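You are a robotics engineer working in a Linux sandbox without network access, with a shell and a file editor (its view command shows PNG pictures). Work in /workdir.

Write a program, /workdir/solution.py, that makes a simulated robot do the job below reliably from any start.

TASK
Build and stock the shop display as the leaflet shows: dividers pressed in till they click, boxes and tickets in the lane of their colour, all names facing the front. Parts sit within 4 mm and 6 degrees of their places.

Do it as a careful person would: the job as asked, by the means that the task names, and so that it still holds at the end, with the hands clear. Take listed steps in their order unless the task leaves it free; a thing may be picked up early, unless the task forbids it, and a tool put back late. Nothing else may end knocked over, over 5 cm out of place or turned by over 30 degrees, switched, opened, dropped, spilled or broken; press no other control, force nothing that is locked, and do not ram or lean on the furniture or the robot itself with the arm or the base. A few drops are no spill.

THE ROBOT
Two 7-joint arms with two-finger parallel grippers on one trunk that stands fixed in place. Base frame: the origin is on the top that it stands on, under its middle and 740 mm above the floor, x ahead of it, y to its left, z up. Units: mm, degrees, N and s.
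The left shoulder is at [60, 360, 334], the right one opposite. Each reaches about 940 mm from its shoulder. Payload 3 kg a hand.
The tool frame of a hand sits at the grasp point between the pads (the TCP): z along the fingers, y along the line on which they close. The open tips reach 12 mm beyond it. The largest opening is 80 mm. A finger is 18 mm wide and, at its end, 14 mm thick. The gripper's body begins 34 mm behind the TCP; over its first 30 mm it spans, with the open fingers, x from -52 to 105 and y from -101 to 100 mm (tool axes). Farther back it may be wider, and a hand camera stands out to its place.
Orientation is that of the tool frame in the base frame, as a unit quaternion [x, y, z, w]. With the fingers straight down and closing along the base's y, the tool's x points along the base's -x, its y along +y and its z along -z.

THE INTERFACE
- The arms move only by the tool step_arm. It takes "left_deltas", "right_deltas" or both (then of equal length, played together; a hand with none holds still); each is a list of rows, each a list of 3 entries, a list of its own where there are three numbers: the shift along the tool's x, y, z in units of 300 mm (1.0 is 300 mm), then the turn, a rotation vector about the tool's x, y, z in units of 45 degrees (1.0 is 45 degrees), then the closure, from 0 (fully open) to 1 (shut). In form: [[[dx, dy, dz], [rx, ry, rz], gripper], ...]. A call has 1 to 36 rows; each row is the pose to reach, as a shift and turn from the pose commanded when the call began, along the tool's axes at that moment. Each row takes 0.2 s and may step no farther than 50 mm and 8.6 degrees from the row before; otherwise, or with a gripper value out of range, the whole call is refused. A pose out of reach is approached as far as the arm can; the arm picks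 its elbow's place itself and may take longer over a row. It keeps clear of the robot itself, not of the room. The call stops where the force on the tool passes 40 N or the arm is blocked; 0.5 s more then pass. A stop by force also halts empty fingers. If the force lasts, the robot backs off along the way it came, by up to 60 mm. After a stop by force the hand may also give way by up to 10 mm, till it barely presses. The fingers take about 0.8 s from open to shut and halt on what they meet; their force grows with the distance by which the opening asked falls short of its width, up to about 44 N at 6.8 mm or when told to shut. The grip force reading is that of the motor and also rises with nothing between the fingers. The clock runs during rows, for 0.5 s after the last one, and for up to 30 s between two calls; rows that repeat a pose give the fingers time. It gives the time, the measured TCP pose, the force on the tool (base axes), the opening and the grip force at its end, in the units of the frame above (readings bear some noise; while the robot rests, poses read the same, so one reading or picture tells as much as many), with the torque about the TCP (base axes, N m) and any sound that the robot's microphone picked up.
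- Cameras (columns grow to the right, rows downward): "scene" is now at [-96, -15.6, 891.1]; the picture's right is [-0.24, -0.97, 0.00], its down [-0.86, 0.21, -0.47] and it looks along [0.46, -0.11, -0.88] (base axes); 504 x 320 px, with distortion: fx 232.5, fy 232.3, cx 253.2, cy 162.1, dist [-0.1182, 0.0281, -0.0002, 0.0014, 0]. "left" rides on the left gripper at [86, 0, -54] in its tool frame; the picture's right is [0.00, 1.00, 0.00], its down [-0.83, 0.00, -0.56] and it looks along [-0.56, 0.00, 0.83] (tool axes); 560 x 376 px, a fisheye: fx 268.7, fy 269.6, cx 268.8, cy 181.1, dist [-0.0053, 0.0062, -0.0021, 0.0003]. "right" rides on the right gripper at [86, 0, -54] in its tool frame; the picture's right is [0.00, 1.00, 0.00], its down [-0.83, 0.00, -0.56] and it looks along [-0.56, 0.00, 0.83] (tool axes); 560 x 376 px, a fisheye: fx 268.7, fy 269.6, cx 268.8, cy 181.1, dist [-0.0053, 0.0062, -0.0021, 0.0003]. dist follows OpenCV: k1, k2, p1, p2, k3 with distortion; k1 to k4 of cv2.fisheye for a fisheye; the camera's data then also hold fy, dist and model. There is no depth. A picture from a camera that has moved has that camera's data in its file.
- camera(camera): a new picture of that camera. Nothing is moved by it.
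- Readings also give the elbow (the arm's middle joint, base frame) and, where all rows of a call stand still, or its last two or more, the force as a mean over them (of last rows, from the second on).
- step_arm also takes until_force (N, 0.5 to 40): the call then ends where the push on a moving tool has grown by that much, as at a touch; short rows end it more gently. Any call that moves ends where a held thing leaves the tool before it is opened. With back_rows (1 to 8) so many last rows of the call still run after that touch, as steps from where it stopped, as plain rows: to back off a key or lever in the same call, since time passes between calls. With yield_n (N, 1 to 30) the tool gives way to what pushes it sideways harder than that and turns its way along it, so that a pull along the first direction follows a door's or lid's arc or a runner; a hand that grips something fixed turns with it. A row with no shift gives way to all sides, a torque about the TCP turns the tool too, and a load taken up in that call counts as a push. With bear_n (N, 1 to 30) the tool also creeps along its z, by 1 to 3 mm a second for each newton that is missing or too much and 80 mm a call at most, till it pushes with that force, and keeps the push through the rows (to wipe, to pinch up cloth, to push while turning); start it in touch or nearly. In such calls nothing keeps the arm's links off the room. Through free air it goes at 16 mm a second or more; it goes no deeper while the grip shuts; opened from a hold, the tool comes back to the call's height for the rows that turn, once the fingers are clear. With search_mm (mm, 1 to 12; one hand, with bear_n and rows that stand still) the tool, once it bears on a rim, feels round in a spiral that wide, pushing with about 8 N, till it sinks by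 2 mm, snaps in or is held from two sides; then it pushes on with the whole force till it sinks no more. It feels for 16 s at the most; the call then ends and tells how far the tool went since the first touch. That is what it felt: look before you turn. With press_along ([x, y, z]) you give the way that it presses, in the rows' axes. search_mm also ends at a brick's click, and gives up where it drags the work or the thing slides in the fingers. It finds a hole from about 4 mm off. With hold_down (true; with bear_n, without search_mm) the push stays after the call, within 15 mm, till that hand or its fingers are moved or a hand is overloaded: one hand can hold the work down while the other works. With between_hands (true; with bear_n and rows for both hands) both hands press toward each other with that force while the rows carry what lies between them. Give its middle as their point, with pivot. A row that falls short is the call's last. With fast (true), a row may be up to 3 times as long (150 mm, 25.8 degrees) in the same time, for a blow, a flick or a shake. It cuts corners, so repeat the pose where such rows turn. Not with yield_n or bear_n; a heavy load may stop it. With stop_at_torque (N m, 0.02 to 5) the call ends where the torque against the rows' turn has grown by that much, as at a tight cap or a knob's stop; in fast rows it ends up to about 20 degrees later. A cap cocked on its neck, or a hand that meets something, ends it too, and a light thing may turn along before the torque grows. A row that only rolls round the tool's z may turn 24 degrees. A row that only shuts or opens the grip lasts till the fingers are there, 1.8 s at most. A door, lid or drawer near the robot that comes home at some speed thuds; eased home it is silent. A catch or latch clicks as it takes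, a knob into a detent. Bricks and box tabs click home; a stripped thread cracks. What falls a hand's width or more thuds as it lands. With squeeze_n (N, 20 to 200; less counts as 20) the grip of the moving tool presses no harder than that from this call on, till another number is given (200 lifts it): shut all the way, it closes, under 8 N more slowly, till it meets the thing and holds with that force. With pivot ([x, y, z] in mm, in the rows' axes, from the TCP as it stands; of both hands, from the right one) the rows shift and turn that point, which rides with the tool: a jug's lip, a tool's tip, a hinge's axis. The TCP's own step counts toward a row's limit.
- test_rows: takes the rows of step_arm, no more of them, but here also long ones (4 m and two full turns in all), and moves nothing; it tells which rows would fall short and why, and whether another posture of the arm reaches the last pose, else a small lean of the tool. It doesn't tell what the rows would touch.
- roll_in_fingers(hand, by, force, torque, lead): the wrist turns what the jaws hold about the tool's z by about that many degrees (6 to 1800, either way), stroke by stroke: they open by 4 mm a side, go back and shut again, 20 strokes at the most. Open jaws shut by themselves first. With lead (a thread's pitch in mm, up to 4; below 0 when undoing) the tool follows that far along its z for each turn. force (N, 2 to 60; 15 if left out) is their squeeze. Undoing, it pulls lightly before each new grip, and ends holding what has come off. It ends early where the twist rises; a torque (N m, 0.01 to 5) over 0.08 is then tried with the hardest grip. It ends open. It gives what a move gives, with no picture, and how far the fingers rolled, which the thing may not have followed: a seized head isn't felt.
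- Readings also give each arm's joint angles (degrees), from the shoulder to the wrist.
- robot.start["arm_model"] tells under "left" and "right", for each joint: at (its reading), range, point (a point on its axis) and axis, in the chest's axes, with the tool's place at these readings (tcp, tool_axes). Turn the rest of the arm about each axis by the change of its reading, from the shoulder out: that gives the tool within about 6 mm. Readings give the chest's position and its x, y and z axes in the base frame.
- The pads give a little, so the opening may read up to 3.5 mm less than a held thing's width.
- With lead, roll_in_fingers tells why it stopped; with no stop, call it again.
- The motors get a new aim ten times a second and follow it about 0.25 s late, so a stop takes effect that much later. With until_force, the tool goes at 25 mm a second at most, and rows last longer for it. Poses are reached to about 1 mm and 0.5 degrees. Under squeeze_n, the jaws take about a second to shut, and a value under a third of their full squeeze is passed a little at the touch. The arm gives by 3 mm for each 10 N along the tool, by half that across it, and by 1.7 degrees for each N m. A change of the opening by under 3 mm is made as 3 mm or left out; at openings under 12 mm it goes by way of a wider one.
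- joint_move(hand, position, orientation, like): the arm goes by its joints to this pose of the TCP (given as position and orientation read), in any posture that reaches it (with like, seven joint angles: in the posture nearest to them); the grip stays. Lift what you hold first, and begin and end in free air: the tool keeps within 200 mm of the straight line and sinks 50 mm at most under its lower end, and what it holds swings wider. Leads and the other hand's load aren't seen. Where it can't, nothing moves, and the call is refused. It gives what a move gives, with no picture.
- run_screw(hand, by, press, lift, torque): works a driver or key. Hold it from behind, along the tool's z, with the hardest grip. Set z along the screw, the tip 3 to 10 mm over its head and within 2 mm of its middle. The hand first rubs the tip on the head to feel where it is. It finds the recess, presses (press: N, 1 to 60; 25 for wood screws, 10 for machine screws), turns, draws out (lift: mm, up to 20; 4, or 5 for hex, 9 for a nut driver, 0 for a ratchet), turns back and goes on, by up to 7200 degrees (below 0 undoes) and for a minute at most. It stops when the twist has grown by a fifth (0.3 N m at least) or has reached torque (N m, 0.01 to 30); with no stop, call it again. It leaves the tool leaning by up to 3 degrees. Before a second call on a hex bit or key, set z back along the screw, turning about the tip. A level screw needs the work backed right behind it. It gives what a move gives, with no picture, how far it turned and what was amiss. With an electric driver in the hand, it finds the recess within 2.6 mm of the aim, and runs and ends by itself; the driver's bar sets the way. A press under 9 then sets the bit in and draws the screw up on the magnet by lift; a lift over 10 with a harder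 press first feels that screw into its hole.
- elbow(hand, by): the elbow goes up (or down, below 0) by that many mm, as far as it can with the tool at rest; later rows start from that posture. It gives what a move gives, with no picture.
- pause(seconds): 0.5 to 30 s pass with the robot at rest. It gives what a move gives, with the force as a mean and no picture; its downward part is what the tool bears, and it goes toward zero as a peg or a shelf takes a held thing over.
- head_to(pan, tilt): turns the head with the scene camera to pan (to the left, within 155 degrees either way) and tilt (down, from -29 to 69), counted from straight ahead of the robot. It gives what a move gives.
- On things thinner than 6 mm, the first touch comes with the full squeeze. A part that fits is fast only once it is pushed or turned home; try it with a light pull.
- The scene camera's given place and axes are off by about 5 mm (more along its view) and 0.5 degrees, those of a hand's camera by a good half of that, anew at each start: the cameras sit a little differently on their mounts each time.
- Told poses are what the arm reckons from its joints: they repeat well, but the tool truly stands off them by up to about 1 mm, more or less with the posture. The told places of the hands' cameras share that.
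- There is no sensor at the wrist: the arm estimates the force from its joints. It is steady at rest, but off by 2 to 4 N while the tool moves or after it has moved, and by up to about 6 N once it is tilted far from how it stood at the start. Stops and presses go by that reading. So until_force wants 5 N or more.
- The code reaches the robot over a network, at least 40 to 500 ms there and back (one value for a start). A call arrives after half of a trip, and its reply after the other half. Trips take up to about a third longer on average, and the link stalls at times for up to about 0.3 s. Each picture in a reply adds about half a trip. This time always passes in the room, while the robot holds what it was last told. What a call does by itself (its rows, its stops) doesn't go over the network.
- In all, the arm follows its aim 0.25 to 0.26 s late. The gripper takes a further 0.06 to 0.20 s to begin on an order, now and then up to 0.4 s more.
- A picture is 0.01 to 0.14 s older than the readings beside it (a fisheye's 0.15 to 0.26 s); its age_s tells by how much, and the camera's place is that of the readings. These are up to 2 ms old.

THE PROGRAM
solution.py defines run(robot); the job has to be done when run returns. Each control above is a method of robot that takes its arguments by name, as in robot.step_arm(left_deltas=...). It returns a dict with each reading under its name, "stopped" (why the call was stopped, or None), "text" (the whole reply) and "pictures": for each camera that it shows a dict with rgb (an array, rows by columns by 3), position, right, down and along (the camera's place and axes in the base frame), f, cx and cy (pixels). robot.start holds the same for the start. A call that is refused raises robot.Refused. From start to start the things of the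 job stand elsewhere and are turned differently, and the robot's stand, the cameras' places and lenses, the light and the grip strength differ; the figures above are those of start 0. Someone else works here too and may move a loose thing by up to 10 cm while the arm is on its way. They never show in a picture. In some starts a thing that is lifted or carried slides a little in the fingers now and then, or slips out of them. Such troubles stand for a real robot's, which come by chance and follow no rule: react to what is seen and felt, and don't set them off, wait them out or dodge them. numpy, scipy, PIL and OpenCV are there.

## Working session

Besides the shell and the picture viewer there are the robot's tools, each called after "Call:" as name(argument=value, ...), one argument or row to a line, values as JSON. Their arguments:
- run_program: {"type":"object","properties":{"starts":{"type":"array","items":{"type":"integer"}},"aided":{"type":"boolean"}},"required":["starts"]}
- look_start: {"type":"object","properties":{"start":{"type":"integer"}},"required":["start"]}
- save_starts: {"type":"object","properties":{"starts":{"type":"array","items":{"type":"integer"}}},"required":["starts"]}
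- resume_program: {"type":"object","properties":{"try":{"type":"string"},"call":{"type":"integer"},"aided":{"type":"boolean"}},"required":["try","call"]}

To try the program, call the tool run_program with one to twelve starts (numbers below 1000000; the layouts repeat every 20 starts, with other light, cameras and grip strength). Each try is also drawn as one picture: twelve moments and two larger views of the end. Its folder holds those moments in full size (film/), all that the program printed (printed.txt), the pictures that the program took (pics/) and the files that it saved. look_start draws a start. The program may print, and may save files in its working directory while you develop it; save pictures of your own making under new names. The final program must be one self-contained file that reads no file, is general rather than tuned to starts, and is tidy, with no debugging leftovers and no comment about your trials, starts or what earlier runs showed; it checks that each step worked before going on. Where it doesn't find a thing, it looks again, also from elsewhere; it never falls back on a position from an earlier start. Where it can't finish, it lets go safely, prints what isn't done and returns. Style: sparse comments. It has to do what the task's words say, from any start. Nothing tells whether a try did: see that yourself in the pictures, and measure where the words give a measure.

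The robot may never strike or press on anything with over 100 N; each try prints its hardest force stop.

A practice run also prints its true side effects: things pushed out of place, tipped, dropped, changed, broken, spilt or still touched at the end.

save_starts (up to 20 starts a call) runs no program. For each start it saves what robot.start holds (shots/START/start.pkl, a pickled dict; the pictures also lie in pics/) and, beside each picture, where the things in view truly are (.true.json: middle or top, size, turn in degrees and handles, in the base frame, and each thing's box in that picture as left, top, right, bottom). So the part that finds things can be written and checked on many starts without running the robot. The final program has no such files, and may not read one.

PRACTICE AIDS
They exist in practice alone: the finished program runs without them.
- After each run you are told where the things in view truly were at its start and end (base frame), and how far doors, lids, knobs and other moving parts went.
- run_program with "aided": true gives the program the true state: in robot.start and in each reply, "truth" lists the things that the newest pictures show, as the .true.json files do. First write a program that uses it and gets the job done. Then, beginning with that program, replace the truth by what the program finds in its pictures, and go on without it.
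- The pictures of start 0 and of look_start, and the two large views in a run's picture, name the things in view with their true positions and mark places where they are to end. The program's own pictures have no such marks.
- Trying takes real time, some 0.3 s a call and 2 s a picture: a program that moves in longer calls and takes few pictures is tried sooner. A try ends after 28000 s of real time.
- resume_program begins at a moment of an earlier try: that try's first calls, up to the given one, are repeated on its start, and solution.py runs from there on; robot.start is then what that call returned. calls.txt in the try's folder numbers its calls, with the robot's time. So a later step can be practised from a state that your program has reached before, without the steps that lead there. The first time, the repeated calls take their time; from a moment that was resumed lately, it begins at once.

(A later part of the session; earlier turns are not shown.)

Call:
run_program(
  starts=[247,243,240,233,267,252],
  aided=true,
)

```text
start 247: the program ran to its end; ended at 1340 s after 645 calls; force stops 0; side effects: none; picture: runs/050_start247/film.png
truly, at the start (base frame, mm): front rail middle [340.0, -410.0, 26.0], turned -90.0 degrees; back panel middle [410.0, -410.0, 85.0], turned -90.0 degrees; teal floss box middle [288.0, 200.0, 45.0], turned -84.0 degrees; teal floss box middle [388.0, 30.0, 45.0], turned -100.0 degrees; teal price ticket middle [203.0, 120.0, 28.0], turned -90.0 degrees; orange plaster box middle [288.0, 115.0, 45.0], turned -20.0 degrees; orange plaster box middle [394.0, 216.0, 45.0], turned -131.0 degrees; orange price ticket middle [203.0, 40.0, 28.0], turned -90.0 degrees; purple cotton bud box middle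 [288.0, 30.0, 45.0], turned -98.0 degrees; purple cotton bud box middle [388.0, 115.0, 45.0], turned -76.0 degrees; purple price ticket middle [203.0, 200.0, 28.0], turned -90.0 degrees; lane divider middle [233.0, -325.0, 42.0], turned -90.0 degrees; lane divider middle [233.0, -381.0, 42.0], turned -90.0 degrees; lane divider middle [233.0, -437.0, 42.0], turned -90.0 degrees; lane divider middle [233.0, -493.0, 42.0], turned -90.0 degrees; display leaflet middle [566.0, 143.0, 133.0], turned -88.0 degrees
truly, at the end (base frame, mm): front rail middle [257.0, -140.0, 35.0], turned -90.0 degrees; back panel middle [346.0, -139.0, 94.0], turned -90.0 degrees; teal floss box middle [324.0, -86.0, 90.0], turned -90.0 degrees; teal floss box middle [281.0, -86.0, 66.0], turned -90.0 degrees; teal price ticket middle [256.0, -85.0, 41.0], turned -90.0 degrees; orange plaster box middle [281.0, -139.0, 66.0], turned -90.0 degrees; orange plaster box middle [323.0, -140.0, 90.0], turned -90.0 degrees; orange price ticket middle [256.0, -140.0, 41.0], turned -90.0 degrees; purple cotton bud box middle [281.0, -195.0, 66.0], turned -90.0 degrees; purple cotton bud box middle [324.0, -194.0, 90.0], turned -90.0 degrees; purple price ticket middle [294.0, -46.0, 28.0], turned 90.0 degrees; lane divider middle [303.0, -59.0, 51.0], turned -90.0 degrees; lane divider middle [303.0, -113.0, 51.0], turned -90.0 degrees; lane divider middle [303.0, -167.0, 51.0], turned -90.0 degrees; lane divider middle [303.0, -221.0, 51.0], turned -90.0 degrees; display base middle [303.0, -140.0, 34.0], turned -90.0 degrees
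Trouble with the purple ticket: stopped in row 20 (left hand): the held thing left the tool.
Trouble with the purple ticket: stopped in row 17 (right hand): the held thing left the tool.
Trouble with the purple ticket: no hand can get at it.
Trouble with the purple ticket: no hand can get at it.
Trouble with the purple ticket: no hand can get at it.
Stopped: too many attempts with the purple ticket failed.
Not done: purple ticket.

start 243: the program ran to its end; ended at 1043 s after 535 calls; force stops 0; side effects: none; picture: runs/050_start243/film.png
truly, at the start (base frame, mm): front rail middle [399.0, -146.0, 26.0], turned 93.0 degrees; back panel middle [411.0, -360.0, 85.0], turned -90.0 degrees; teal floss box middle [288.0, 250.0, 45.0], turned -84.0 degrees; teal floss box middle [388.0, 80.0, 45.0], turned -100.0 degrees; teal price ticket middle [203.0, 170.0, 28.0], turned -90.0 degrees; orange plaster box middle [288.0, 165.0, 45.0], turned -20.0 degrees; orange plaster box middle [388.0, 250.0, 45.0], turned -90.0 degrees; orange price ticket middle [203.0, 90.0, 28.0], turned -90.0 degrees; purple cotton bud box middle [288.0, 80.0, 45.0], turned -98.0 degrees; purple cotton bud box middle [408.0, 177.0, 45.0], turned 172.0 degrees; purple price ticket middle [203.0, 250.0, 28.0], turned -90.0 degrees; lane divider middle [233.0, -275.0, 42.0], turned -90.0 degrees; lane divider middle [233.0, -331.0, 42.0], turned -90.0 degrees; lane divider middle [233.0, -387.0, 42.0], turned -90.0 degrees; lane divider middle [233.0, -443.0, 42.0], turned -90.0 degrees; display leaflet middle [562.0, 252.0, 133.0], turned -89.0 degrees
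truly, at the end (base frame, mm): front rail middle [258.0, -89.0, 35.0], turned -90.0 degrees; back panel middle [344.0, -90.0, 94.0], turned -90.0 degrees; teal floss box middle [323.0, -36.0, 90.0], turned -90.0 degrees; teal floss box middle [280.0, -36.0, 66.0], turned -90.0 degrees; teal price ticket middle [257.0, -35.0, 41.0], turned -90.0 degrees; orange plaster box middle [280.0, -90.0, 66.0], turned -90.0 degrees; orange plaster box middle [323.0, -91.0, 90.0], turned -90.0 degrees; orange price ticket middle [258.0, -90.0, 41.0], turned -90.0 degrees; purple cotton bud box middle [280.0, -144.0, 66.0], turned -90.0 degrees; purple cotton bud box middle [323.0, -143.0, 90.0], turned -90.0 degrees; purple price ticket middle [257.0, -144.0, 41.0], turned -90.0 degrees; lane divider middle [303.0, -9.0, 51.0], turned -90.0 degrees; lane divider middle [303.0, -63.0, 51.0], turned -90.0 degrees; lane divider middle [303.0, -117.0, 51.0], turned -90.0 degrees; lane divider middle [303.0, -171.0, 51.0], turned -90.0 degrees; display base middle [303.0, -90.0, 34.0], turned -90.0 degrees
Trouble with the purple box: stopped in row 4 (left hand): the held thing left the tool.
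The display is built and stocked.

start 240: the program ran to its end; ended at 894 s after 516 calls; force stops 0; side effects: none; picture: runs/050_start240/film.png
truly, at the start (base frame, mm): front rail middle [374.0, -271.0, 26.0], turned 94.0 degrees; back panel middle [410.0, -310.0, 85.0], turned -90.0 degrees; teal floss box middle [288.0, 300.0, 45.0], turned -84.0 degrees; teal floss box middle [388.0, 130.0, 45.0], turned -100.0 degrees; teal price ticket middle [203.0, 220.0, 28.0], turned -90.0 degrees; orange plaster box middle [288.0, 215.0, 45.0], turned -20.0 degrees; orange plaster box middle [388.0, 300.0, 45.0], turned -90.0 degrees; orange price ticket middle [203.0, 140.0, 28.0], turned -90.0 degrees; purple cotton bud box middle [288.0, 130.0, 45.0], turned -98.0 degrees; purple cotton bud box middle [388.0, 215.0, 45.0], turned -76.0 degrees; purple price ticket middle [203.0, 300.0, 28.0], turned -90.0 degrees; lane divider middle [233.0, -225.0, 42.0], turned -90.0 degrees; lane divider middle [233.0, -281.0, 42.0], turned -90.0 degrees; lane divider middle [233.0, -337.0, 42.0], turned -90.0 degrees; lane divider middle [233.0, -393.0, 42.0], turned -90.0 degrees; display leaflet middle [564.0, 281.0, 133.0], turned -89.0 degrees
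truly, at the end (base frame, mm): front rail middle [257.0, -40.0, 35.0], turned -90.0 degrees; back panel middle [346.0, -40.0, 94.0], turned -90.0 degrees; teal floss box middle [324.0, 13.0, 90.0], turned -90.0 degrees; teal floss box middle [280.0, 14.0, 66.0], turned -90.0 degrees; teal price ticket middle [257.0, 14.0, 41.0], turned -90.0 degrees; orange plaster box middle [280.0, -39.0, 66.0], turned -90.0 degrees; orange plaster box middle [323.0, -40.0, 90.0], turned -90.0 degrees; orange price ticket middle [257.0, -40.0, 41.0], turned -90.0 degrees; purple cotton bud box middle [281.0, -94.0, 66.0], turned -90.0 degrees; purple cotton bud box middle [323.0, -95.0, 90.0], turned -90.0 degrees; purple price ticket middle [257.0, -94.0, 41.0], turned -90.0 degrees; lane divider middle [303.0, 41.0, 51.0], turned -90.0 degrees; lane divider middle [303.0, -13.0, 51.0], turned -90.0 degrees; lane divider middle [303.0, -67.0, 51.0], turned -90.0 degrees; lane divider middle [303.0, -121.0, 51.0], turned -90.0 degrees
The display is built and stocked.

start 233: the program ran to its end; ended at 921 s after 514 calls; force stops 0; side effects: none; picture: runs/050_start233/film.png
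truly, at the start (base frame, mm): front rail middle [390.0, -360.0, 26.0], turned -90.0 degrees; back panel middle [460.0, -360.0, 85.0], turned -90.0 degrees; teal floss box middle [338.0, 250.0, 45.0], turned -84.0 degrees; teal floss box middle [438.0, 80.0, 45.0], turned -100.0 degrees; teal price ticket middle [253.0, 170.0, 28.0], turned -90.0 degrees; orange plaster box middle [338.0, 165.0, 45.0], turned -20.0 degrees; orange plaster box middle [438.0, 250.0, 45.0], turned -90.0 degrees; orange price ticket middle [253.0, 90.0, 28.0], turned -90.0 degrees; purple cotton bud box middle [338.0, 80.0, 45.0], turned -98.0 degrees; purple cotton bud box middle [426.0, 184.0, 45.0], turned -100.0 degrees; purple price ticket middle [253.0, 250.0, 28.0], turned -90.0 degrees; lane divider middle [283.0, -275.0, 42.0], turned -90.0 degrees; lane divider middle [283.0, -331.0, 42.0], turned -90.0 degrees; lane divider middle [283.0, -387.0, 42.0], turned -90.0 degrees; lane divider middle [283.0, -443.0, 42.0], turned -90.0 degrees; display leaflet middle [617.0, 176.0, 133.0], turned -92.0 degrees
truly, at the end (base frame, mm): front rail middle [307.0, -90.0, 35.0], turned -90.0 degrees; back panel middle [395.0, -90.0, 94.0], turned -90.0 degrees; teal floss box middle [373.0, -37.0, 90.0], turned -90.0 degrees; teal floss box middle [330.0, -37.0, 66.0], turned -90.0 degrees; teal price ticket middle [307.0, -36.0, 41.0], turned -90.0 degrees; orange plaster box middle [331.0, -88.0, 66.0], turned -90.0 degrees; orange plaster box middle [373.0, -89.0, 90.0], turned -91.0 degrees; orange price ticket middle [307.0, -91.0, 41.0], turned -90.0 degrees; purple cotton bud box middle [329.0, -143.0, 66.0], turned -90.0 degrees; purple cotton bud box middle [374.0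, -143.0, 90.0], turned -90.0 degrees; purple price ticket middle [307.0, -144.0, 41.0], turned -90.0 degrees; lane divider middle [353.0, -9.0, 51.0], turned -90.0 degrees; lane divider middle [353.0, -63.0, 51.0], turned -90.0 degrees; lane divider middle [353.0, -117.0, 51.0], turned -90.0 degrees; lane divider middle [353.0, -171.0, 51.0], turned -90.0 degrees; display base middle [353.0, -90.0, 34.0], turned -90.0 degrees
The display is built and stocked.

start 267: the program ran to its end; ended at 1040 s after 576 calls; force stops 2, the hardest at 40 N; side effects: none; picture: runs/050_start267/film.png
truly, at the start (base frame, mm): front rail middle [340.0, -410.0, 26.0], turned -90.0 degrees; back panel middle [410.0, -410.0, 85.0], turned -90.0 degrees; teal floss box middle [288.0, 200.0, 45.0], turned -84.0 degrees; teal floss box middle [388.0, 30.0, 45.0], turned -100.0 degrees; teal price ticket middle [203.0, 120.0, 28.0], turned -90.0 degrees; orange plaster box middle [288.0, 115.0, 45.0], turned -20.0 degrees; orange plaster box middle [394.0, 216.0, 45.0], turned -131.0 degrees; orange price ticket middle [203.0, 40.0, 28.0], turned -90.0 degrees; purple cotton bud box middle [288.0, 30.0, 45.0], turned -98.0 degrees; purple cotton bud box middle [388.0, 115.0, 45.0], turned -76.0 degrees; purple price ticket middle [203.0, 200.0, 28.0], turned -90.0 degrees; lane divider middle [233.0, -325.0, 42.0], turned -90.0 degrees; lane divider middle [233.0, -381.0, 42.0], turned -90.0 degrees; lane divider middle [233.0, -437.0, 42.0], turned -90.0 degrees; lane divider middle [233.0, -493.0, 42.0], turned -90.0 degrees; display leaflet middle [566.0, 143.0, 133.0], turned -88.0 degrees
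truly, at the end (base frame, mm): front rail middle [257.0, -140.0, 35.0], turned -90.0 degrees; back panel middle [346.0, -140.0, 94.0], turned -90.0 degrees; teal floss box middle [323.0, -87.0, 90.0], turned -91.0 degrees; teal floss box middle [280.0, -86.0, 66.0], turned -91.0 degrees; teal price ticket middle [257.0, -86.0, 41.0], turned -90.0 degrees; orange plaster box middle [279.0, -141.0, 66.0], turned -91.0 degrees; orange plaster box middle [323.0, -140.0, 90.0], turned -90.0 degrees; orange price ticket middle [257.0, -140.0, 41.0], turned -90.0 degrees; purple cotton bud box middle [280.0, -194.0, 66.0], turned -90.0 degrees; purple cotton bud box middle [323.0, -194.0, 90.0], turned -91.0 degrees; purple price ticket middle [257.0, -194.0, 41.0], turned -90.0 degrees; lane divider middle [303.0, -59.0, 51.0], turned -91.0 degrees; lane divider middle [303.0, -113.0, 51.0], turned -91.0 degrees; lane divider middle [303.0, -167.0, 51.0], turned -91.0 degrees; lane divider middle [303.0, -221.0, 51.0], turned -90.0 degrees; display base middle [303.0, -140.0, 34.0], turned -90.0 degrees
Trouble with the rail: stopped in row 14 (right hand): the force on the tool passed its limit at 40 N (the readings are from after the stop).
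Trouble with the rail: stopped in row 17 (right hand): the force on the tool passed its limit at 40 N (the readings are from after the stop).
The display is built and stocked.

start 252: the program ran to its end; ended at 893 s after 508 calls; force stops 0; side effects: none; picture: runs/050_start252/film.png
truly, at the start (base frame, mm): front rail middle [390.0, -260.0, 26.0], turned -90.0 degrees; back panel middle [460.0, -260.0, 85.0], turned -90.0 degrees; teal floss box middle [338.0, 350.0, 45.0], turned -84.0 degrees; teal floss box middle [419.0, 198.0, 45.0], turned 77.0 degrees; teal price ticket middle [253.0, 270.0, 28.0], turned -90.0 degrees; orange plaster box middle [338.0, 265.0, 45.0], turned -20.0 degrees; orange plaster box middle [438.0, 350.0, 45.0], turned -90.0 degrees; orange price ticket middle [253.0, 190.0, 28.0], turned -90.0 degrees; purple cotton bud box middle [338.0, 180.0, 45.0], turned -98.0 degrees; purple cotton bud box middle [438.0, 265.0, 45.0], turned -76.0 degrees; purple price ticket middle [253.0, 350.0, 28.0], turned -90.0 degrees; lane divider middle [283.0, -175.0, 42.0], turned -90.0 degrees; lane divider middle [283.0, -231.0, 42.0], turned -90.0 degrees; lane divider middle [283.0, -287.0, 42.0], turned -90.0 degrees; lane divider middle [283.0, -343.0, 42.0], turned -90.0 degrees; display leaflet middle [622.0, 356.0, 133.0], turned -90.0 degrees
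truly, at the end (base frame, mm): front rail middle [308.0, 10.0, 35.0], turned -90.0 degrees; back panel middle [395.0, 10.0, 94.0], turned -90.0 degrees; teal floss box middle [374.0, 63.0, 90.0], turned -90.0 degrees; teal floss box middle [329.0, 65.0, 66.0], turned -90.0 degrees; teal price ticket middle [307.0, 63.0, 41.0], turned -90.0 degrees; orange plaster box middle [330.0, 9.0, 66.0], turned -90.0 degrees; orange plaster box middle [373.0, 11.0, 90.0], turned -91.0 degrees; orange price ticket middle [307.0, 9.0, 41.0], turned -90.0 degrees; purple cotton bud box middle [330.0, -44.0, 66.0], turned -90.0 degrees; purple cotton bud box middle [373.0, -44.0, 90.0], turned -90.0 degrees; purple price ticket middle [308.0, -44.0, 41.0], turned -90.0 degrees; lane divider middle [353.0, 91.0, 51.0], turned -90.0 degrees; lane divider middle [353.0, 37.0, 51.0], turned -90.0 degrees; lane divider middle [353.0, -17.0, 51.0], turned -90.0 degrees; lane divider middle [353.0, -71.0, 51.0], turned -90.0 degrees
The display is built and stocked.
```

```bash
cd /workdir && ls runs | tail -20 && wc -l src/*.py solution.py && cat dev/n.sh dev/build.sh dev/resume.sh
```

```text
046_start243
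046_start244
046_start245
046_start246
046_start247
046_start248
046_start249
046_start250
046_start251
047_start247
048_start243
049_start243
049_start246
049_start248
050_start233
050_start240
050_start243
050_start247
050_start252
050_start267
   256 src/a_geometry.py
   516 src/b_vision.py
   172 src/c_arm.py
   408 src/d_plan.py
   707 src/e_job.py
    97 src/zz_dev.py
  2156 solution.py
  4312 total
#!/bin/bash
# n.sh RUN FROM TO [width] : notes between two calls
awk -v a=$2 -v b=$3 '{n=substr($1,2,length($1)-2)+0; if(n>=a&&n<=b)print}' /workdir/runs/$1/notes.txt | grep -v "^\S* \(base\|press\|held\|TEST\)" | sed 's/array(//g; s/\.,/,/g; s/\.\])/]/g; s/  */ /g' | cut -c1-${4:-200}
#!/bin/bash
# build.sh [final|extra.py]
cd /workdir
if [ "$1" = final ]; then cat src/[a-y]_*.py | grep -v '^ *note(' > solution.py; else cat src/[a-y]_*.py $1 src/zz_dev.py > solution.py; fi
python -m py_compile solution.py && wc -l solution.py
#!/bin/bash
# resume.sh RUN LOGCALL [LASTSTAGE] : resumes at the last snapshot at or before that log index
cd /workdir; dev/build.sh $EXTRA >/dev/null
python - "$@" <<'P'
import sys,pickle,zlib,base64
run,k=sys.argv[1],int(sys.argv[2]); last=int(sys.argv[3]) if len(sys.argv)>3 else 99
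tag,call,s=[x for x in pickle.load(open(f'runs/{run}/snaps.pkl','rb')) if (x[0] if isinstance(x[0],int) else x[0][1])<=k][-1]
pt=None if isinstance(tag,int) else [float(v) for v in tag[2]]
open('solution.py','a').write(f'_RESUME = ({k}, {base64.b64encode(zlib.compress(s))!r}, {last}, {call}, {pt})\n'); print('tag',tag,'call',call)
P
```

```bash
cd /workdir && cat src/e_job.py | head -c 29000
```

```text
# ---------------------------------------------------------------- the job

# The leaflet's stages. Each step is a kind of part, its colour, and its place on the base.
STAGES = [[('divider', 'divider', (0, y, 9)) for y in SLOTS],
          [('rail', 'rail', (-42, 0, 9))],
          [('box', c, (-23, y, 21)) for c, y in reversed(LANES.items())],
          [('box', c, (20.3, y, 44.5)) for c, y in reversed(LANES.items())],
          [('panel', 'panel', (42, 0, 9))],
          [('ticket', c, (-45.7, LANES[c], 13)) for c in ('orange', 'teal', 'purple')]]
# Where to look for the kit, from the base: target, heading, pitch and distance of the camera.
SURVEY = {'left': [((20, 240), -130, 55, 290), ((20, 260), -200, 60, 280), ((10, 300), 0, 80, 260),
                   ((10, 190), 20, 70, 260)],
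          'right': [((-40, -200), 0, 85, 290), ((0, -320), 0, 75, 300), ((60, -270), 120, 65, 330),
                    ((70, -200), 0, 90, 290)]}
SEARCH = [(-50, 230), (60, 250), (-40, 40), (80, 0), (0, -220), (-180, 120), (0, 380)]
# Parts are aimed toward a chamfer or wall to slide on; a divider lands front first, so its catch takes the push.
BIAS = {'rail': pose(0.7 * X), 'panel': pose(-1.3 * X), 'ticket': pose(1.6 * X, rot(-5.5 * Y)), 'box': np.eye(4),
        'divider': pose(R=rot(-0.9 * Y))}
# Where a part is tried, one place after another, till it goes in.
ACROSS = [(0, 0), (0, 0), (-0.8, 0), (0.8, 0), (-1.6, 0), (1.6, 0), (0, 1.5), (0, -1.5)]
HOPS = [sign * 0.7 * k for k in range(1, 6) for sign in (1, -1)]
NUDGES = {'rail': ACROSS, 'panel': ACROSS, 'box': [(0, 0), (0, 0), (0, 2), (0, -2)],
          'divider': [(0, 0), (0, 0.9), (0, -0.9), (0, 1.8), (0, -1.8), (1, 0.4), (1, -0.4), (-1, 0.4), (-1, -0.4)],
          'ticket': [(0, 0), (0.8, 0), (-0.8, 0), (0, 1.5), (0, -1.5), (1.6, 0), (-1.6, 0)]}
STAND_NUDGES = {'ticket': [(x, 0) for x in (0, 1.2, -1.2, 2.4, -2.4, 3.6, -3.6)], 'box': [(0, 0)], 'rail': [(0, 0)],
                'divider': [(0, 0), (0, 1.5), (0, -1.5)], 'panel': [(0, 0), (0, 0), (1.5, 0), (-1.5, 0)]}
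SQUEEZE = {'box': 20, 'ticket': 20}
# A part that stops less than this above its seat is in: on a stand, and in the display.
SHORT = {'divider': (9, 4.5), 'rail': (25, 9), 'panel': (9, 8), 'box': (25, 21), 'ticket': (7, 2.5)}
LEVER = 40
LONG, DEEP = ('rail', 'panel'), ('divider', 'box', 'panel')


class Job:
    def __init__(self, robot):
        self.robot = robot
        self.left, self.right = self.arms = [Arm(robot, 'left'), Arm(robot, 'right')]
        self.bench = Bench(self.arms)
        self.planner = Planner(self.bench, self.arms)
        self.active, self.done = None, []

    def undone(self):
        return [str(Thing(step[0], None, step[1])) for stage in STAGES for step in stage if step not in self.done]

    # Getting about

    def follow(self, arm, goal):
        for path in self.bench.paths(arm, arm.aim, goal, max(arm.opening, arm.asked), arm.load, arm.hold):
            if arm.manages(path[1:-3] + [goal]):
                return arm.play(arm.through(path))
        if self.step_aside(arm):
            return self.follow(arm, goal)
        raise Blocked(f'no free way for the {arm.name} hand')

    def step_aside(self, arm):
        """Frees a hand that cannot rise from where it is; False if there is no need or no way."""
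        if arm.manages([shifted(arm.aim, 50 * Z)]):
            return False
        for x, y, z in ((0, 40, 20), (20, 20, 20), (15, 0, 30), (0, 80, 20), (40, 40, 40)):
            aside = shifted(arm.aim, (x, y * arm.side, z))
            room = min(self.bench.room(hand(round(arm.opening)), T, [arm.load]) for T in arm.line(arm.aim, aside, 8))
            if room > 1 and arm.manages([aside, shifted(aside, 80 * Z)]):
                note('aside', x, y, z)
                arm.move(aside)
                return True
        return False

    def swing(self, arm, goal):
        if np.linalg.norm(arm.aim - goal) > 1:
            if arm.aim[2, 3] < 275:
                try:
                    self.follow(arm, arm.above(arm.aim))
                except Blocked:
                    self.follow(arm, arm.outward(at_height(arm.aim, 300)))
            arm.swing(goal)

    def engage(self, arm, goal=None):
        """One arm works at a time. It turns toward a far goal by its joints: straight moves let the elbow sag."""
        if self.active not in (None, arm):
            self.swing(self.active, self.active.home)
        self.active = arm
        if goal is not None and not arm.load:
            turn = arm.bearing(arm.above(goal)) - arm.bearing(arm.above(arm.aim))
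            if arm.sag > 25 or abs(turn) > 30 or arm.bearing(arm.aim) > 120:
                self.swing(arm, arm.above(goal))

    def travel(self, arm, goal):
        self.engage(arm, goal)
        self.follow(arm, goal)

    def look(self, arm):
        view = arm.look()
        if arm.wood is not None:
            self.bench.note_bare(view)
        return view

    def tour(self, arm, wishes):
        """Takes those of the wished views that the arm can get to."""
        views = []
        for wish in wishes:
            goal = self.bench.vantage(arm, *wish)
            if goal is not None:
                with suppress(Blocked):
                    self.travel(arm, goal)
                    views.append(self.look(arm))
        return views

    # Finding things

    def find_base(self):
        for arm in self.arms:
            arm.move(at_height(arm.aim, 320))
            arm.swing(arm.aloft(20 * arm.side))
        for pan, tilt in ((None, None), (0, 62), (25, 55), (-25, 55)):
            if pan is not None:
                self.robot.head_to(pan=pan, tilt=tilt)
            T = spot_base(View(self.robot.camera(camera='scene')['pictures']['scene']))
            if T is not None:
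                return self.bench.lay_out(T)
        raise Trouble('the base is not in sight')

    def calibrate(self, arm):
        """Finds the base and the error of the camera's mount together, from three sides."""
        bench = self.bench
        for turn in (0, 20, -20):
            target = bench.base.pose[:3, 3] + 25 * Z
            views = self.tour(arm, [(target, turn - arm.side * yaw, down, 200)
                                    for yaw, down in ((0, 85), (90, 55), (180, 65))])
            arm.mount_error = np.eye(4)
            base = fit(bench.base, views[:1], [], [9, 9, 0.01, 0.01, 0.01, 4], 3)
            for searches in (2, 0):
                base = fit(base, views, [], [3, 3, 0.5, 0.1, 0.1, 0.7], searches, arm)
            note('calibrate', arm.name, base.pose[:3, 3], base.quality, arm.mount_error[:3, 3])
            if len(views) == 3 and base.quality > 0.6:
                arm.base = base.pose
                bench.lay_out(base.pose)
                ring = carry(base.pose, grid(np.arange(-90, 91, 10), [-125, -115, 115, 125], [0]))
                arm.wood = np.median(np.concatenate(
                    [sample(v.hue, v.project(ring[v.shows(ring, [base])])) for v in views]), 0)[:2]
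                for view in views:
                    bench.note_bare(view)
                return views
        raise Trouble('the base cannot be made out')

    def take_stock(self, views, lo, hi, kinds=GRIPS):
        """Checks the known parts against the views, and looks between lo and hi for those that are missing."""
        bench = self.bench
        for thing in [t for t in bench.things if not t.placed]:
            if ((thing.middle > lo) & (thing.middle < hi))[:2].all() and self.is_gone(thing, views):
                note('gone', str(thing))
                bench.things.remove(thing)
        for part in KIT:
            if bench.missing(*part) and part[0] in kinds:
                furniture = bench.fixed + bench.furniture[:1]
                for thing in detect(*part, views, bench.others(), furniture, lo, hi, bench.missing(*part)):
                    thing.handled = part in bench.touched
                    misses = sum(np.linalg.norm(thing.middle - place) < 15 for place in bench.phantoms)
                    if thing.quality > 0.8 or misses < (1 if thing.quality < 0.6 else 3):
                        bench.things.append(thing)
        for thing in bench.things:
            if thing.kind in PRINT and not thing.placed and thing.plain < 0.25:
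                thing.plain = read_print(thing, views, bench.others(thing))
            bench.note_holder(thing)
        note('stock', [(str(t), t.middle.round(), round(heading(t.pose)), round(t.quality, 2), round(t.plain, 2)) for t in bench.things if not t.placed and ((t.middle > lo) & (t.middle < hi))[:2].all()])

    def is_gone(self, thing, views):
        seen = fit(thing, views, self.bench.others(thing), looseness(thing) / 2)
        return seen.seen > 30 and seen.quality < 0.3

    def survey(self, arm, views, kinds):
        centre = self.bench.base.pose
        wishes = [(carry(centre, (*at, 20)), *how) for at, *how in SURVEY[arm.name]]
        views = views + self.tour(arm, wishes)
        corners = carry(centre, grid([-170, 210], [-110 * arm.side, 470 * arm.side], [0]))
        self.take_stock(views, corners.min(0), corners.max(0), kinds)

    def nearer_arm(self, point):
        return self.left if point[1] > self.bench.base.middle[1] + 90 else self.right

    def study(self, thing, arm=None):
        """Close views of a thing's two faces."""
        across = thing.pose[:3, 1 if thing.kind != 'divider' or not thing.upright else 0]
        yaw = np.degrees(np.arctan2(-across[0], across[1]))
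        return self.tour(arm or self.nearer_arm(thing.middle),
                         [(thing.middle, yaw + turn, down, 170) for turn, down in ((15, 55), (165, 55), (-60, 70))])

    def find_front(self, thing):
        views, others = self.study(thing), self.bench.others(thing)
        seen = settle(thing, views, others)
        if views and thing.handled and seen.quality < 0.8:
            around = self.bench.fixed + self.bench.furniture[:1], thing.middle - 70, thing.middle + 70
            for other in detect(thing.kind, thing.colour, views, others, *around, 1):
                if other.quality > seen.quality + 0.1:
                    seen, thing.plain = other, 0
        if thing.kind in PRINT:
            seen.plain = read_print(seen, views, others)
        note('front', str(thing), thing.plain, seen.plain, seen.quality, rotvec(seen.pose @ inv(thing.pose)), truth(seen))
        if seen.plain < min(thing.plain, 0.25):
            seen = fit(thing, views, others, looseness(thing), 2)
        if seen.quality > 0.4:
            thing.pose, thing.shape, thing.plain = seen.pose, seen.shape, max(seen.plain, thing.plain)
        thing.studied = True

    def look_around(self, point, distance=240):
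        """Takes stock near a point, from three sides."""
        arm = self.nearer_arm(point)
        target = np.r_[point[:2], 30]
        middle = arm.split(pose(target, DOWN))
        views = self.tour(arm, [(target, middle[1] - middle[2] + turn, down, distance)
                                for turn, down in ((-110, 65), (0, 75), (110, 65))])
        if views:
            self.take_stock(views, target - 170, target + 170)
        return views

    def track_base(self, arm):
        """Finds the base again, in case it has been pushed."""
        bench = self.bench
        views = self.tour(arm, [(bench.base.middle, -arm.side * yaw, 60, 200) for yaw in (0, 90, 180)])
        base = fit(bench.base.at(arm.base), views, bench.things, [6, 6, 0.01, 0.01, 0.01, 3], 3)
        note('track', base.pose[:3, 3] - arm.base[:3, 3], rotvec(base.pose @ inv(arm.base)), base.quality, base.seen)
        if base.quality > 0.55:
            change = base.pose @ inv(arm.base)
            bench.move_base(change)
            for each in self.arms:
                each.base = change @ each.base

    def get_ready(self):
        self.find_base()
        self.bench.barred = [Thing('unseen', self.bench.base.pose)]
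        for arm, kinds in ((self.left, ('box', 'ticket')), (self.right, GRIPS)):
            self.survey(arm, self.calibrate(arm)[:1], kinds)
        self.bench.barred = []
        for part in KIT:
            self.search(*part, 2)

    def search(self, kind, colour, count=None):
        """Looks over the board, place by place, while such a part is missing."""
        side = 1 if kind in ('box', 'ticket') else -1
        for x, y in SEARCH[:count]:
            if self.bench.missing(kind, colour):
                self.look_around(carry(self.bench.base.pose, (x, side * y, 0)), 220)

    def in_pocket(self, colour, goal):
        """The pose of the ticket that stands in or on that pocket, read from the front; None if there is none."""
        for arm in self.arms:
            ticket = Thing('ticket', arm.base @ inv(self.bench.base.pose) @ goal, colour)
            for view in self.tour(arm, [(ticket.middle, 0, 45, 170)]):
                shift = face_shift(ticket, view)
                note('pocket', colour, arm.name, shift, truth(ticket))
                if shift:
                    return goal @ pose(shift)
        return None

    def find(self, kind, colour, goal):
        if kind == 'ticket' and (kind, colour) in self.bench.touched:
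            ticket, *_ = self.bench.loose(kind, colour) + [Thing(kind, goal, colour)]
            unsure = ticket.distance(goal[:3, 3]) < 25 and not ticket.studied
            if unsure and (T := self.in_pocket(colour, goal)) is not None:
                ticket.pose, ticket.plain, ticket.handled, ticket.studied = T, 1, True, True
                if ticket not in self.bench.things:
                    self.bench.things.append(ticket)
        self.search(kind, colour, 3 if self.bench.loose(kind, colour) else None)
        found = self.bench.loose(kind, colour)
        if not found:
            raise Trouble('it is nowhere to be seen')
        for thing in found:
            if not thing.studied and (thing.plain < 0.25 or thing.handled):
                self.find_front(thing)
        return found

    # Handling

    def workable(self, move):
        """Whether there is a way for the move that the arm can follow."""
        arm, grip = move.arm, move.grip
        start, end = move.taking(move.start), move.target @ grip.pose
        high, lifted = arm.outward(raised(start, 55)), shifted(start, Z * (22 + LEVER * bool(move.askew)))
        self.engage(arm, high)
        if not grip.width:
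            return arm.manages([high, start, end])
        if not arm.manages([high, start]):
            return False
        hover = end if move.handed else shifted(end, Z * HOVER[move.thing.kind])
        paths = self.bench.paths(arm, lifted, hover, grip.width, move.thing, grip.pose)
        return any(arm.manages([high, lifted, *path[1:-3], hover, end, arm.outward(raised(end, 55))])
                   for path in islice(paths, 8))

    def next_plan(self, things, goal):
        things = sorted(things, key=lambda t: (not t.upright, np.linalg.norm(t.middle - goal[:3, 3])))
        for plan in self.planner.plans(things, goal):
            if all(self.workable(move) for move in reversed(plan)):
                return plan[:1 + [move.handed for move in plan].index(False)]
        raise Trouble('no hand can get at it')

    def approach(self, move):
        """Brings the hand over a thing, and checks that it and its neighbours are where they were."""
        arm, thing, bench = move.arm, move.thing, self.bench
        arm.asked = move.opening
        for _ in range(3):
            tool = move.taking(thing.pose)
            depth = max(thing.heights[1] - tool[2, 3], 0)
            self.travel(arm, arm.outward(raised(tool, depth + 38)))
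            views = [self.look(arm)]
            seen = fit(thing, views, bench.others(thing), looseness(thing) / 2)
            note('pick', str(thing), arm.name, move.grip.pose[:3, 3], move.askew, rotvec(tool @ inv(pose(R=DOWN))).round(), 'moved', seen.middle - thing.middle, rotvec(seen.pose @ inv(thing.pose)), round(seen.quality, 2), round(seen.seen), truth(seen))
            if seen.quality < 0.45:
                seen = fit(thing, views + self.study(thing, arm), bench.others(thing), looseness(thing), 2)
                if seen.quality < 0.45:
                    bench.things.remove(thing)
                    bench.phantoms.append(thing.middle)
                    raise Trouble(f'the {thing} is not where it was')
                self.travel(arm, arm.outward(raised(move.taking(seen.pose), depth + 38)))
            shift = np.linalg.norm(seen.middle - thing.middle)
            thing.pose = seen.pose
            bench.note_holder(thing)
            if shift < 4:
                break
        if thing.kind == 'rail' and thing.upright:
            self.check_pockets(thing, views)
        for other in bench.others(thing, bench.base):
            if not other.placed and other.distance(thing.middle) < 150 and self.is_gone(other, views):
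                over = arm.aim
                if self.is_gone(other, self.study(other, arm)):
                    bench.things.remove(other)
                    raise Trouble(f'the {other} is not where it was')
                self.travel(arm, over)
        arm.move(raised(move.taking(thing.pose), depth + 18))

    def check_pockets(self, rail, views):
        """Which side the rail's pockets are on shows best from straight above."""
        seen = settle(rail, views, self.bench.others(rail))
        note('pockets', seen.plain, round(angle(seen.pose[:3, 0], rail.pose[:3, 0])))
        if seen.plain > 0.2:
            rail.plain = max(rail.plain, seen.plain)
            if angle(seen.pose[:3, 0], rail.pose[:3, 0]) > 90:
                rail.pose = seen.pose
                raise Trouble('the rail is the other way round')

    def sweep(self, move):
        arm, thing = move.arm, move.thing
        way, tool = (move.target - move.start)[:3, 3], move.taking(thing.pose)
        self.planner.swept.append((thing.middle, way))
        thing.handled = True
        self.bench.touched.add((thing.kind, thing.colour))
        for goal in (tool, tool, shifted(tool, way), shifted(tool, way)):
            if arm.tool[2, 3] < tool[2, 3] + 2 or goal is tool:
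                arm.move(goal, step=3, until_force=8, touching=True)
            note('sweep', str(thing), way, arm.tool[:3, 3], arm.force, truth(thing))
        back = shifted(arm.aim, -3 * unit(way))
        thing.pose = laid_flat(thing.at(shifted(thing.pose, (back - tool)[:3, 3] * (1, 1, 0))), True).pose
        arm.move(back, arm.outward(raised(back, 60)), step=15, touching=True)
        self.look_around(thing.middle, 190)

    def grasp(self, move):
        arm, thing, grip = move.arm, move.thing, move.grip
        tool = backed(move.taking(thing.pose), -grip.sink)
        for _ in range(2):
            arm.move(tool, step=1.5 if grip.sink else 35, until_force=9, touching=True)
            if np.linalg.norm((arm.tool - tool)[:3, 3]) < 2.5:
                break
        else:
            raise Trouble(f'the fingers met something beside the {thing}')
        off = inv(move.taking(thing.pose)) @ arm.tool
        thing.handled = True
        self.bench.touched.add((thing.kind, thing.colour))
        if move.askew:
            arm.grip(0, squeeze_n=20)
            note('askew', arm.opening, arm.force, truth(thing))
            arm.move(shifted(arm.aim, Z * LEVER), step=5, touching=True)
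        arm.grip(0, squeeze_n=SQUEEZE.get(thing.kind, 200))
        note('grasp', str(thing), arm.name, grip.width, arm.opening, arm.force, truth(thing))
        if not max(grip.width - 4.5, 1.5) < arm.opening < grip.width + 3:
            if arm.opening < 1.5:
                self.bench.things.remove(thing)
                self.bench.phantoms.append(thing.middle)
            arm.grip(move.opening)
            raise Trouble(f'the fingers missed the {thing}')
        # The pads square the part up and centre it.
        arm.hold = grip.pose @ pose(off[:3, 3] * (1, 0, 1), rot(Y * rotvec(off)[1]))
        arm.load, arm.width, arm.origin, arm.heard = thing, arm.opening, None, ''
        thing.shape, thing.studied = SHAPES[thing.kind], False

    def bring(self, arm, T):
        """Lifts the load and carries it to T."""
        arm.move(shifted(arm.aim, Z * 22), step=10)
        self.travel(arm, T @ arm.hold)
        if not arm.holds():
            raise Trouble(f'the {arm.load} slipped out')
        arm.load.pose = arm.tool @ inv(arm.hold)

    def hand_over(self, giving, taking):
        giver, taker, thing, bench = giving.arm, taking.arm, giving.thing, self.bench
        self.bring(giver, giving.target)
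        bench.barred = [Thing('hand', giver.tool, shape=hand(round(giver.opening)))]
        self.active, taker.asked = taker, taking.opening
        try:
            self.travel(taker, backed(thing.pose @ taking.grip.pose, 55))
            views, others = [self.look(taker)], bench.others(thing) + bench.barred
            seen = fit(thing, views, others, twists_about(thing.shape.middle, np.eye(3), [1.5] * 6))
            note('pass', str(thing), taker.name, taking.grip.pose[:3, 3], seen.middle - thing.middle, rotvec(seen.pose @ inv(thing.pose)), round(seen.quality, 2), round(seen.seen), truth(seen), truth(thing))
            if seen.quality > 0.5:
                thing.pose = seen.pose
                if thing.kind == 'ticket' and thing.plain < 0.25:
                    thing.plain = read_print(seen, views, others)
                    turn = inv(thing.pose) @ seen.pose
                    if not np.allclose(turn, np.eye(4)):
                        giver.hold, giver.origin = inv(turn) @ giver.hold, None
                        raise Trouble(f'the {thing} is the other way round')
            taker.move(backed(thing.pose @ taking.grip.pose, 35))
            self.grasp(taking)
        finally:
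            spare, self.active = (giver, taker) if taker.load else (taker, giver)
            bench.barred, spare.load = [], None
            spare.grip(min(spare.opening + 14, 80))
            away = backed(spare.aim, 70)
            spare.move(away, spare.outward(at_height(away, max(away[2, 3], 280))), step=20, touching=True)
            spare.swing(spare.home)

    def check_hold(self, arm, view, short):
        """Measures how a long load sits in the fingers, and whether one that stopped short had only slid down."""
        if not arm.holds():
            raise Trouble(f'the {arm.load} slipped out')
        load, others = arm.load, self.bench.others(arm.load)
        load.pose = arm.tool @ inv(arm.hold)
        note('held', str(load), truth(load))
        freedom = twists_about(arm.hold[:3, 3], arm.hold[:3, :3], [1.5, 0.3, 1.2, 0.3, 2, 0.3])
        seen = fit(load, [view], others, freedom)
        slid = fit(load.at(shifted(load.pose, -Z * short)), [view], others, freedom)
        note('hold', str(load), *[((t.middle - load.middle).round(1).tolist(), rotvec(t.pose @ inv(load.pose)).round().tolist(), round(t.quality, 2), round(t.evidence)) for t in (seen, slid)])
        if 0 < short < 26 and load.kind in DEEP and slid.quality > max(seen.quality + 0.15, 0.6):
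            load.pose = slid.pose
        elif load.kind in LONG and seen.quality > 0.5 or load.kind == 'box' and short and seen.quality > 0.7:
            load.pose = seen.pose
        arm.hold = inv(load.pose) @ arm.tool

    def sight(self, arm, view, target):
        """The target, corrected by where this view shows the base."""
        bench = self.bench
        base = fit(bench.base.at(arm.base), [view], bench.things, [0.7, 0.7, 0.5, 0.1, 0.1, 0.2], 0)
        note('base', base.pose[:3, 3] - arm.base[:3, 3], rotvec(base.pose), round(base.quality, 2), round(base.seen))
        if base.seen > 120 and base.quality < 0.3:
            raise Misfit('the base has moved')
        return base.pose @ inv(bench.base.pose) @ target

    def put(self, arm, target, final):
        kind = arm.load.kind
        self.bring(arm, shifted(target, Z * HOVER[kind]))
        short, stops, snapping = 0, [], final and kind == 'divider'
        for nudge in NUDGES[kind] if final else STAND_NUDGES[kind]:
            view = self.look(arm)
            self.check_hold(arm, view, short)
            seat = self.sight(arm, view, target) @ BIAS[kind] if final else target
            short = self.lower(arm, seat @ pose((*nudge, 0)), final, HOVER[kind])
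            if final and kind in LONG:
                short = self.find_notches(arm, seat @ pose((*nudge, 0)), short)
            clicked = snapping and short < 26 and self.press(arm, 22)
            stops.append(short)
            # In its holder, a divider that has slid down in the fingers stops equally high wherever it is tried.
            level = kind == 'divider' and not final and len(stops) > 2 and np.ptp(stops) < 1.5 and short < 12
            if clicked or level or short < SHORT[kind][final]:
                break
            arm.move(shifted(arm.aim, Z * (target[2, 3] + HOVER[kind] - (arm.aim @ inv(arm.hold))[2, 3])), step=12)
        else:
            if kind == 'rail':
                arm.load.plain = 0
            raise Misfit(f'the {arm.load} does not go in')
        self.let_go(arm, seat)
        if snapping and not clicked:
            self.press_divider(arm, seat)
        if final and kind == 'ticket':
            self.straighten(seat @ inv(BIAS[kind]))

    def find_notches(self, arm, seat, short):
        """Hops a rail or panel that stands in the dividers' slots sideways, till its notches drop over them."""
        for side in HOPS:
            if not SHORT[arm.load.kind][1] <= short < 18:
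                break
            note('hop', side)
            arm.move(shifted(arm.aim, 4 * Z), touching=True)
            short = self.lower(arm, seat @ pose(side * Y), True, short + 4)
        return short

    def lower(self, arm, seat, final, height):
        """Feels the load down from that height, and tells how far above its seat it stops."""
        kind, tool = arm.load.kind, seat @ arm.hold
        hanging = kind == 'ticket' and final
        if hanging:
            ahead = shifted(tool, -4 * seat[:3, 0])
            arm.move(shifted(ahead, Z * height))
            arm.move(shifted(ahead, Z * 9), until_force=8)
        arm.move(shifted(tool, Z * (9 if hanging else 18 if kind == 'ticket' else height)), touching=hanging)
        for _ in range(4):
            before = arm.tool[2, 3]
            touched = arm.move(shifted(tool, -Z * (0 if hanging else 5)), step=1.2 if kind == 'ticket' else 35,
                               until_force=6 if kind == 'ticket' else 7, touching=True)
            short = arm.tool[2, 3] - tool[2, 3]
            note('lower', kind, touched, round(short, 1), arm.force, arm.heard)
            if short < min(SHORT[kind][final], 6) or before - arm.tool[2, 3] < 3 or 'snap' in arm.heard:
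                break
        return short

    def press(self, arm, force):
        """Pushes down harder and harder until something clicks."""
        for _ in range(14):
            if 'snap' in arm.heard or 'click' in arm.heard or arm.force[2] > force:
                break
            arm.move(shifted(arm.aim, -Z * (2 if arm.force[2] < 26 else 1)), touching=True)
            note('press', arm.tool[2, 3], arm.force, arm.heard)
        return 'snap' in arm.heard or 'click' in arm.heard

    def press_divider(self, arm, seat):
        """Presses on the middle of the divider's top edge with the shut fingertips."""
        R = arm.aim[:3, :3]
        tip = fingertip(R, seat[:3, :3] @ (0.34, 0, -1))
        arm.grip(0)
        for x in (0, -8, 8):
            tool = pose(carry(seat, (x, 0, 55 + 0.34 * x)) - tip, R)
            arm.move(shifted(tool, 25 * Z))
            arm.move(shifted(tool, -3 * Z), until_force=7)
            clicked = self.press(arm, 34)
            arm.move(arm.outward(shifted(tool, 45 * Z)), step=15)
            if clicked:
                return
        raise Trouble('the divider does not click')

    def straighten(self, seat):
        """Tips a ticket that has dropped into its pocket back against the rail, with the shut fingertips."""
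        back = seat[:3, 0]
        ways = [(arm, seat[:3, :3] @ grip.pose[:3, :3]) for arm in self.arms for grip in GRIPS['ticket'] if grip.drop]
        ways.sort(key=lambda way: np.linalg.norm(way[1] - way[0].aim[:3, :3]) + 3 * (way[0] is not self.active))
        for arm, R in ways:
            tool = pose(carry(seat, (-0.8, 0, 26)) - fingertip(R, back), R)
            ahead = shifted(tool, -9 * back)
            if arm.reaches(ahead) and self.bench.room(hand(0), ahead) > 1:
                with suppress(Blocked):
                    self.travel(arm, shifted(ahead, 25 * Z))
                    arm.grip(0)
                    arm.move(ahead, step=10)
                    arm.move(tool, ahead, shifted(ahead, 40 * Z), step=4, touching=True)
                    return
        note('NOT STRAIGHTENED')

    def let_go(self, arm, rest=None):
        if arm.force[2] > 4:
            arm.move(shifted(arm.aim, Z * min(arm.force[2] / 3.3 -
```

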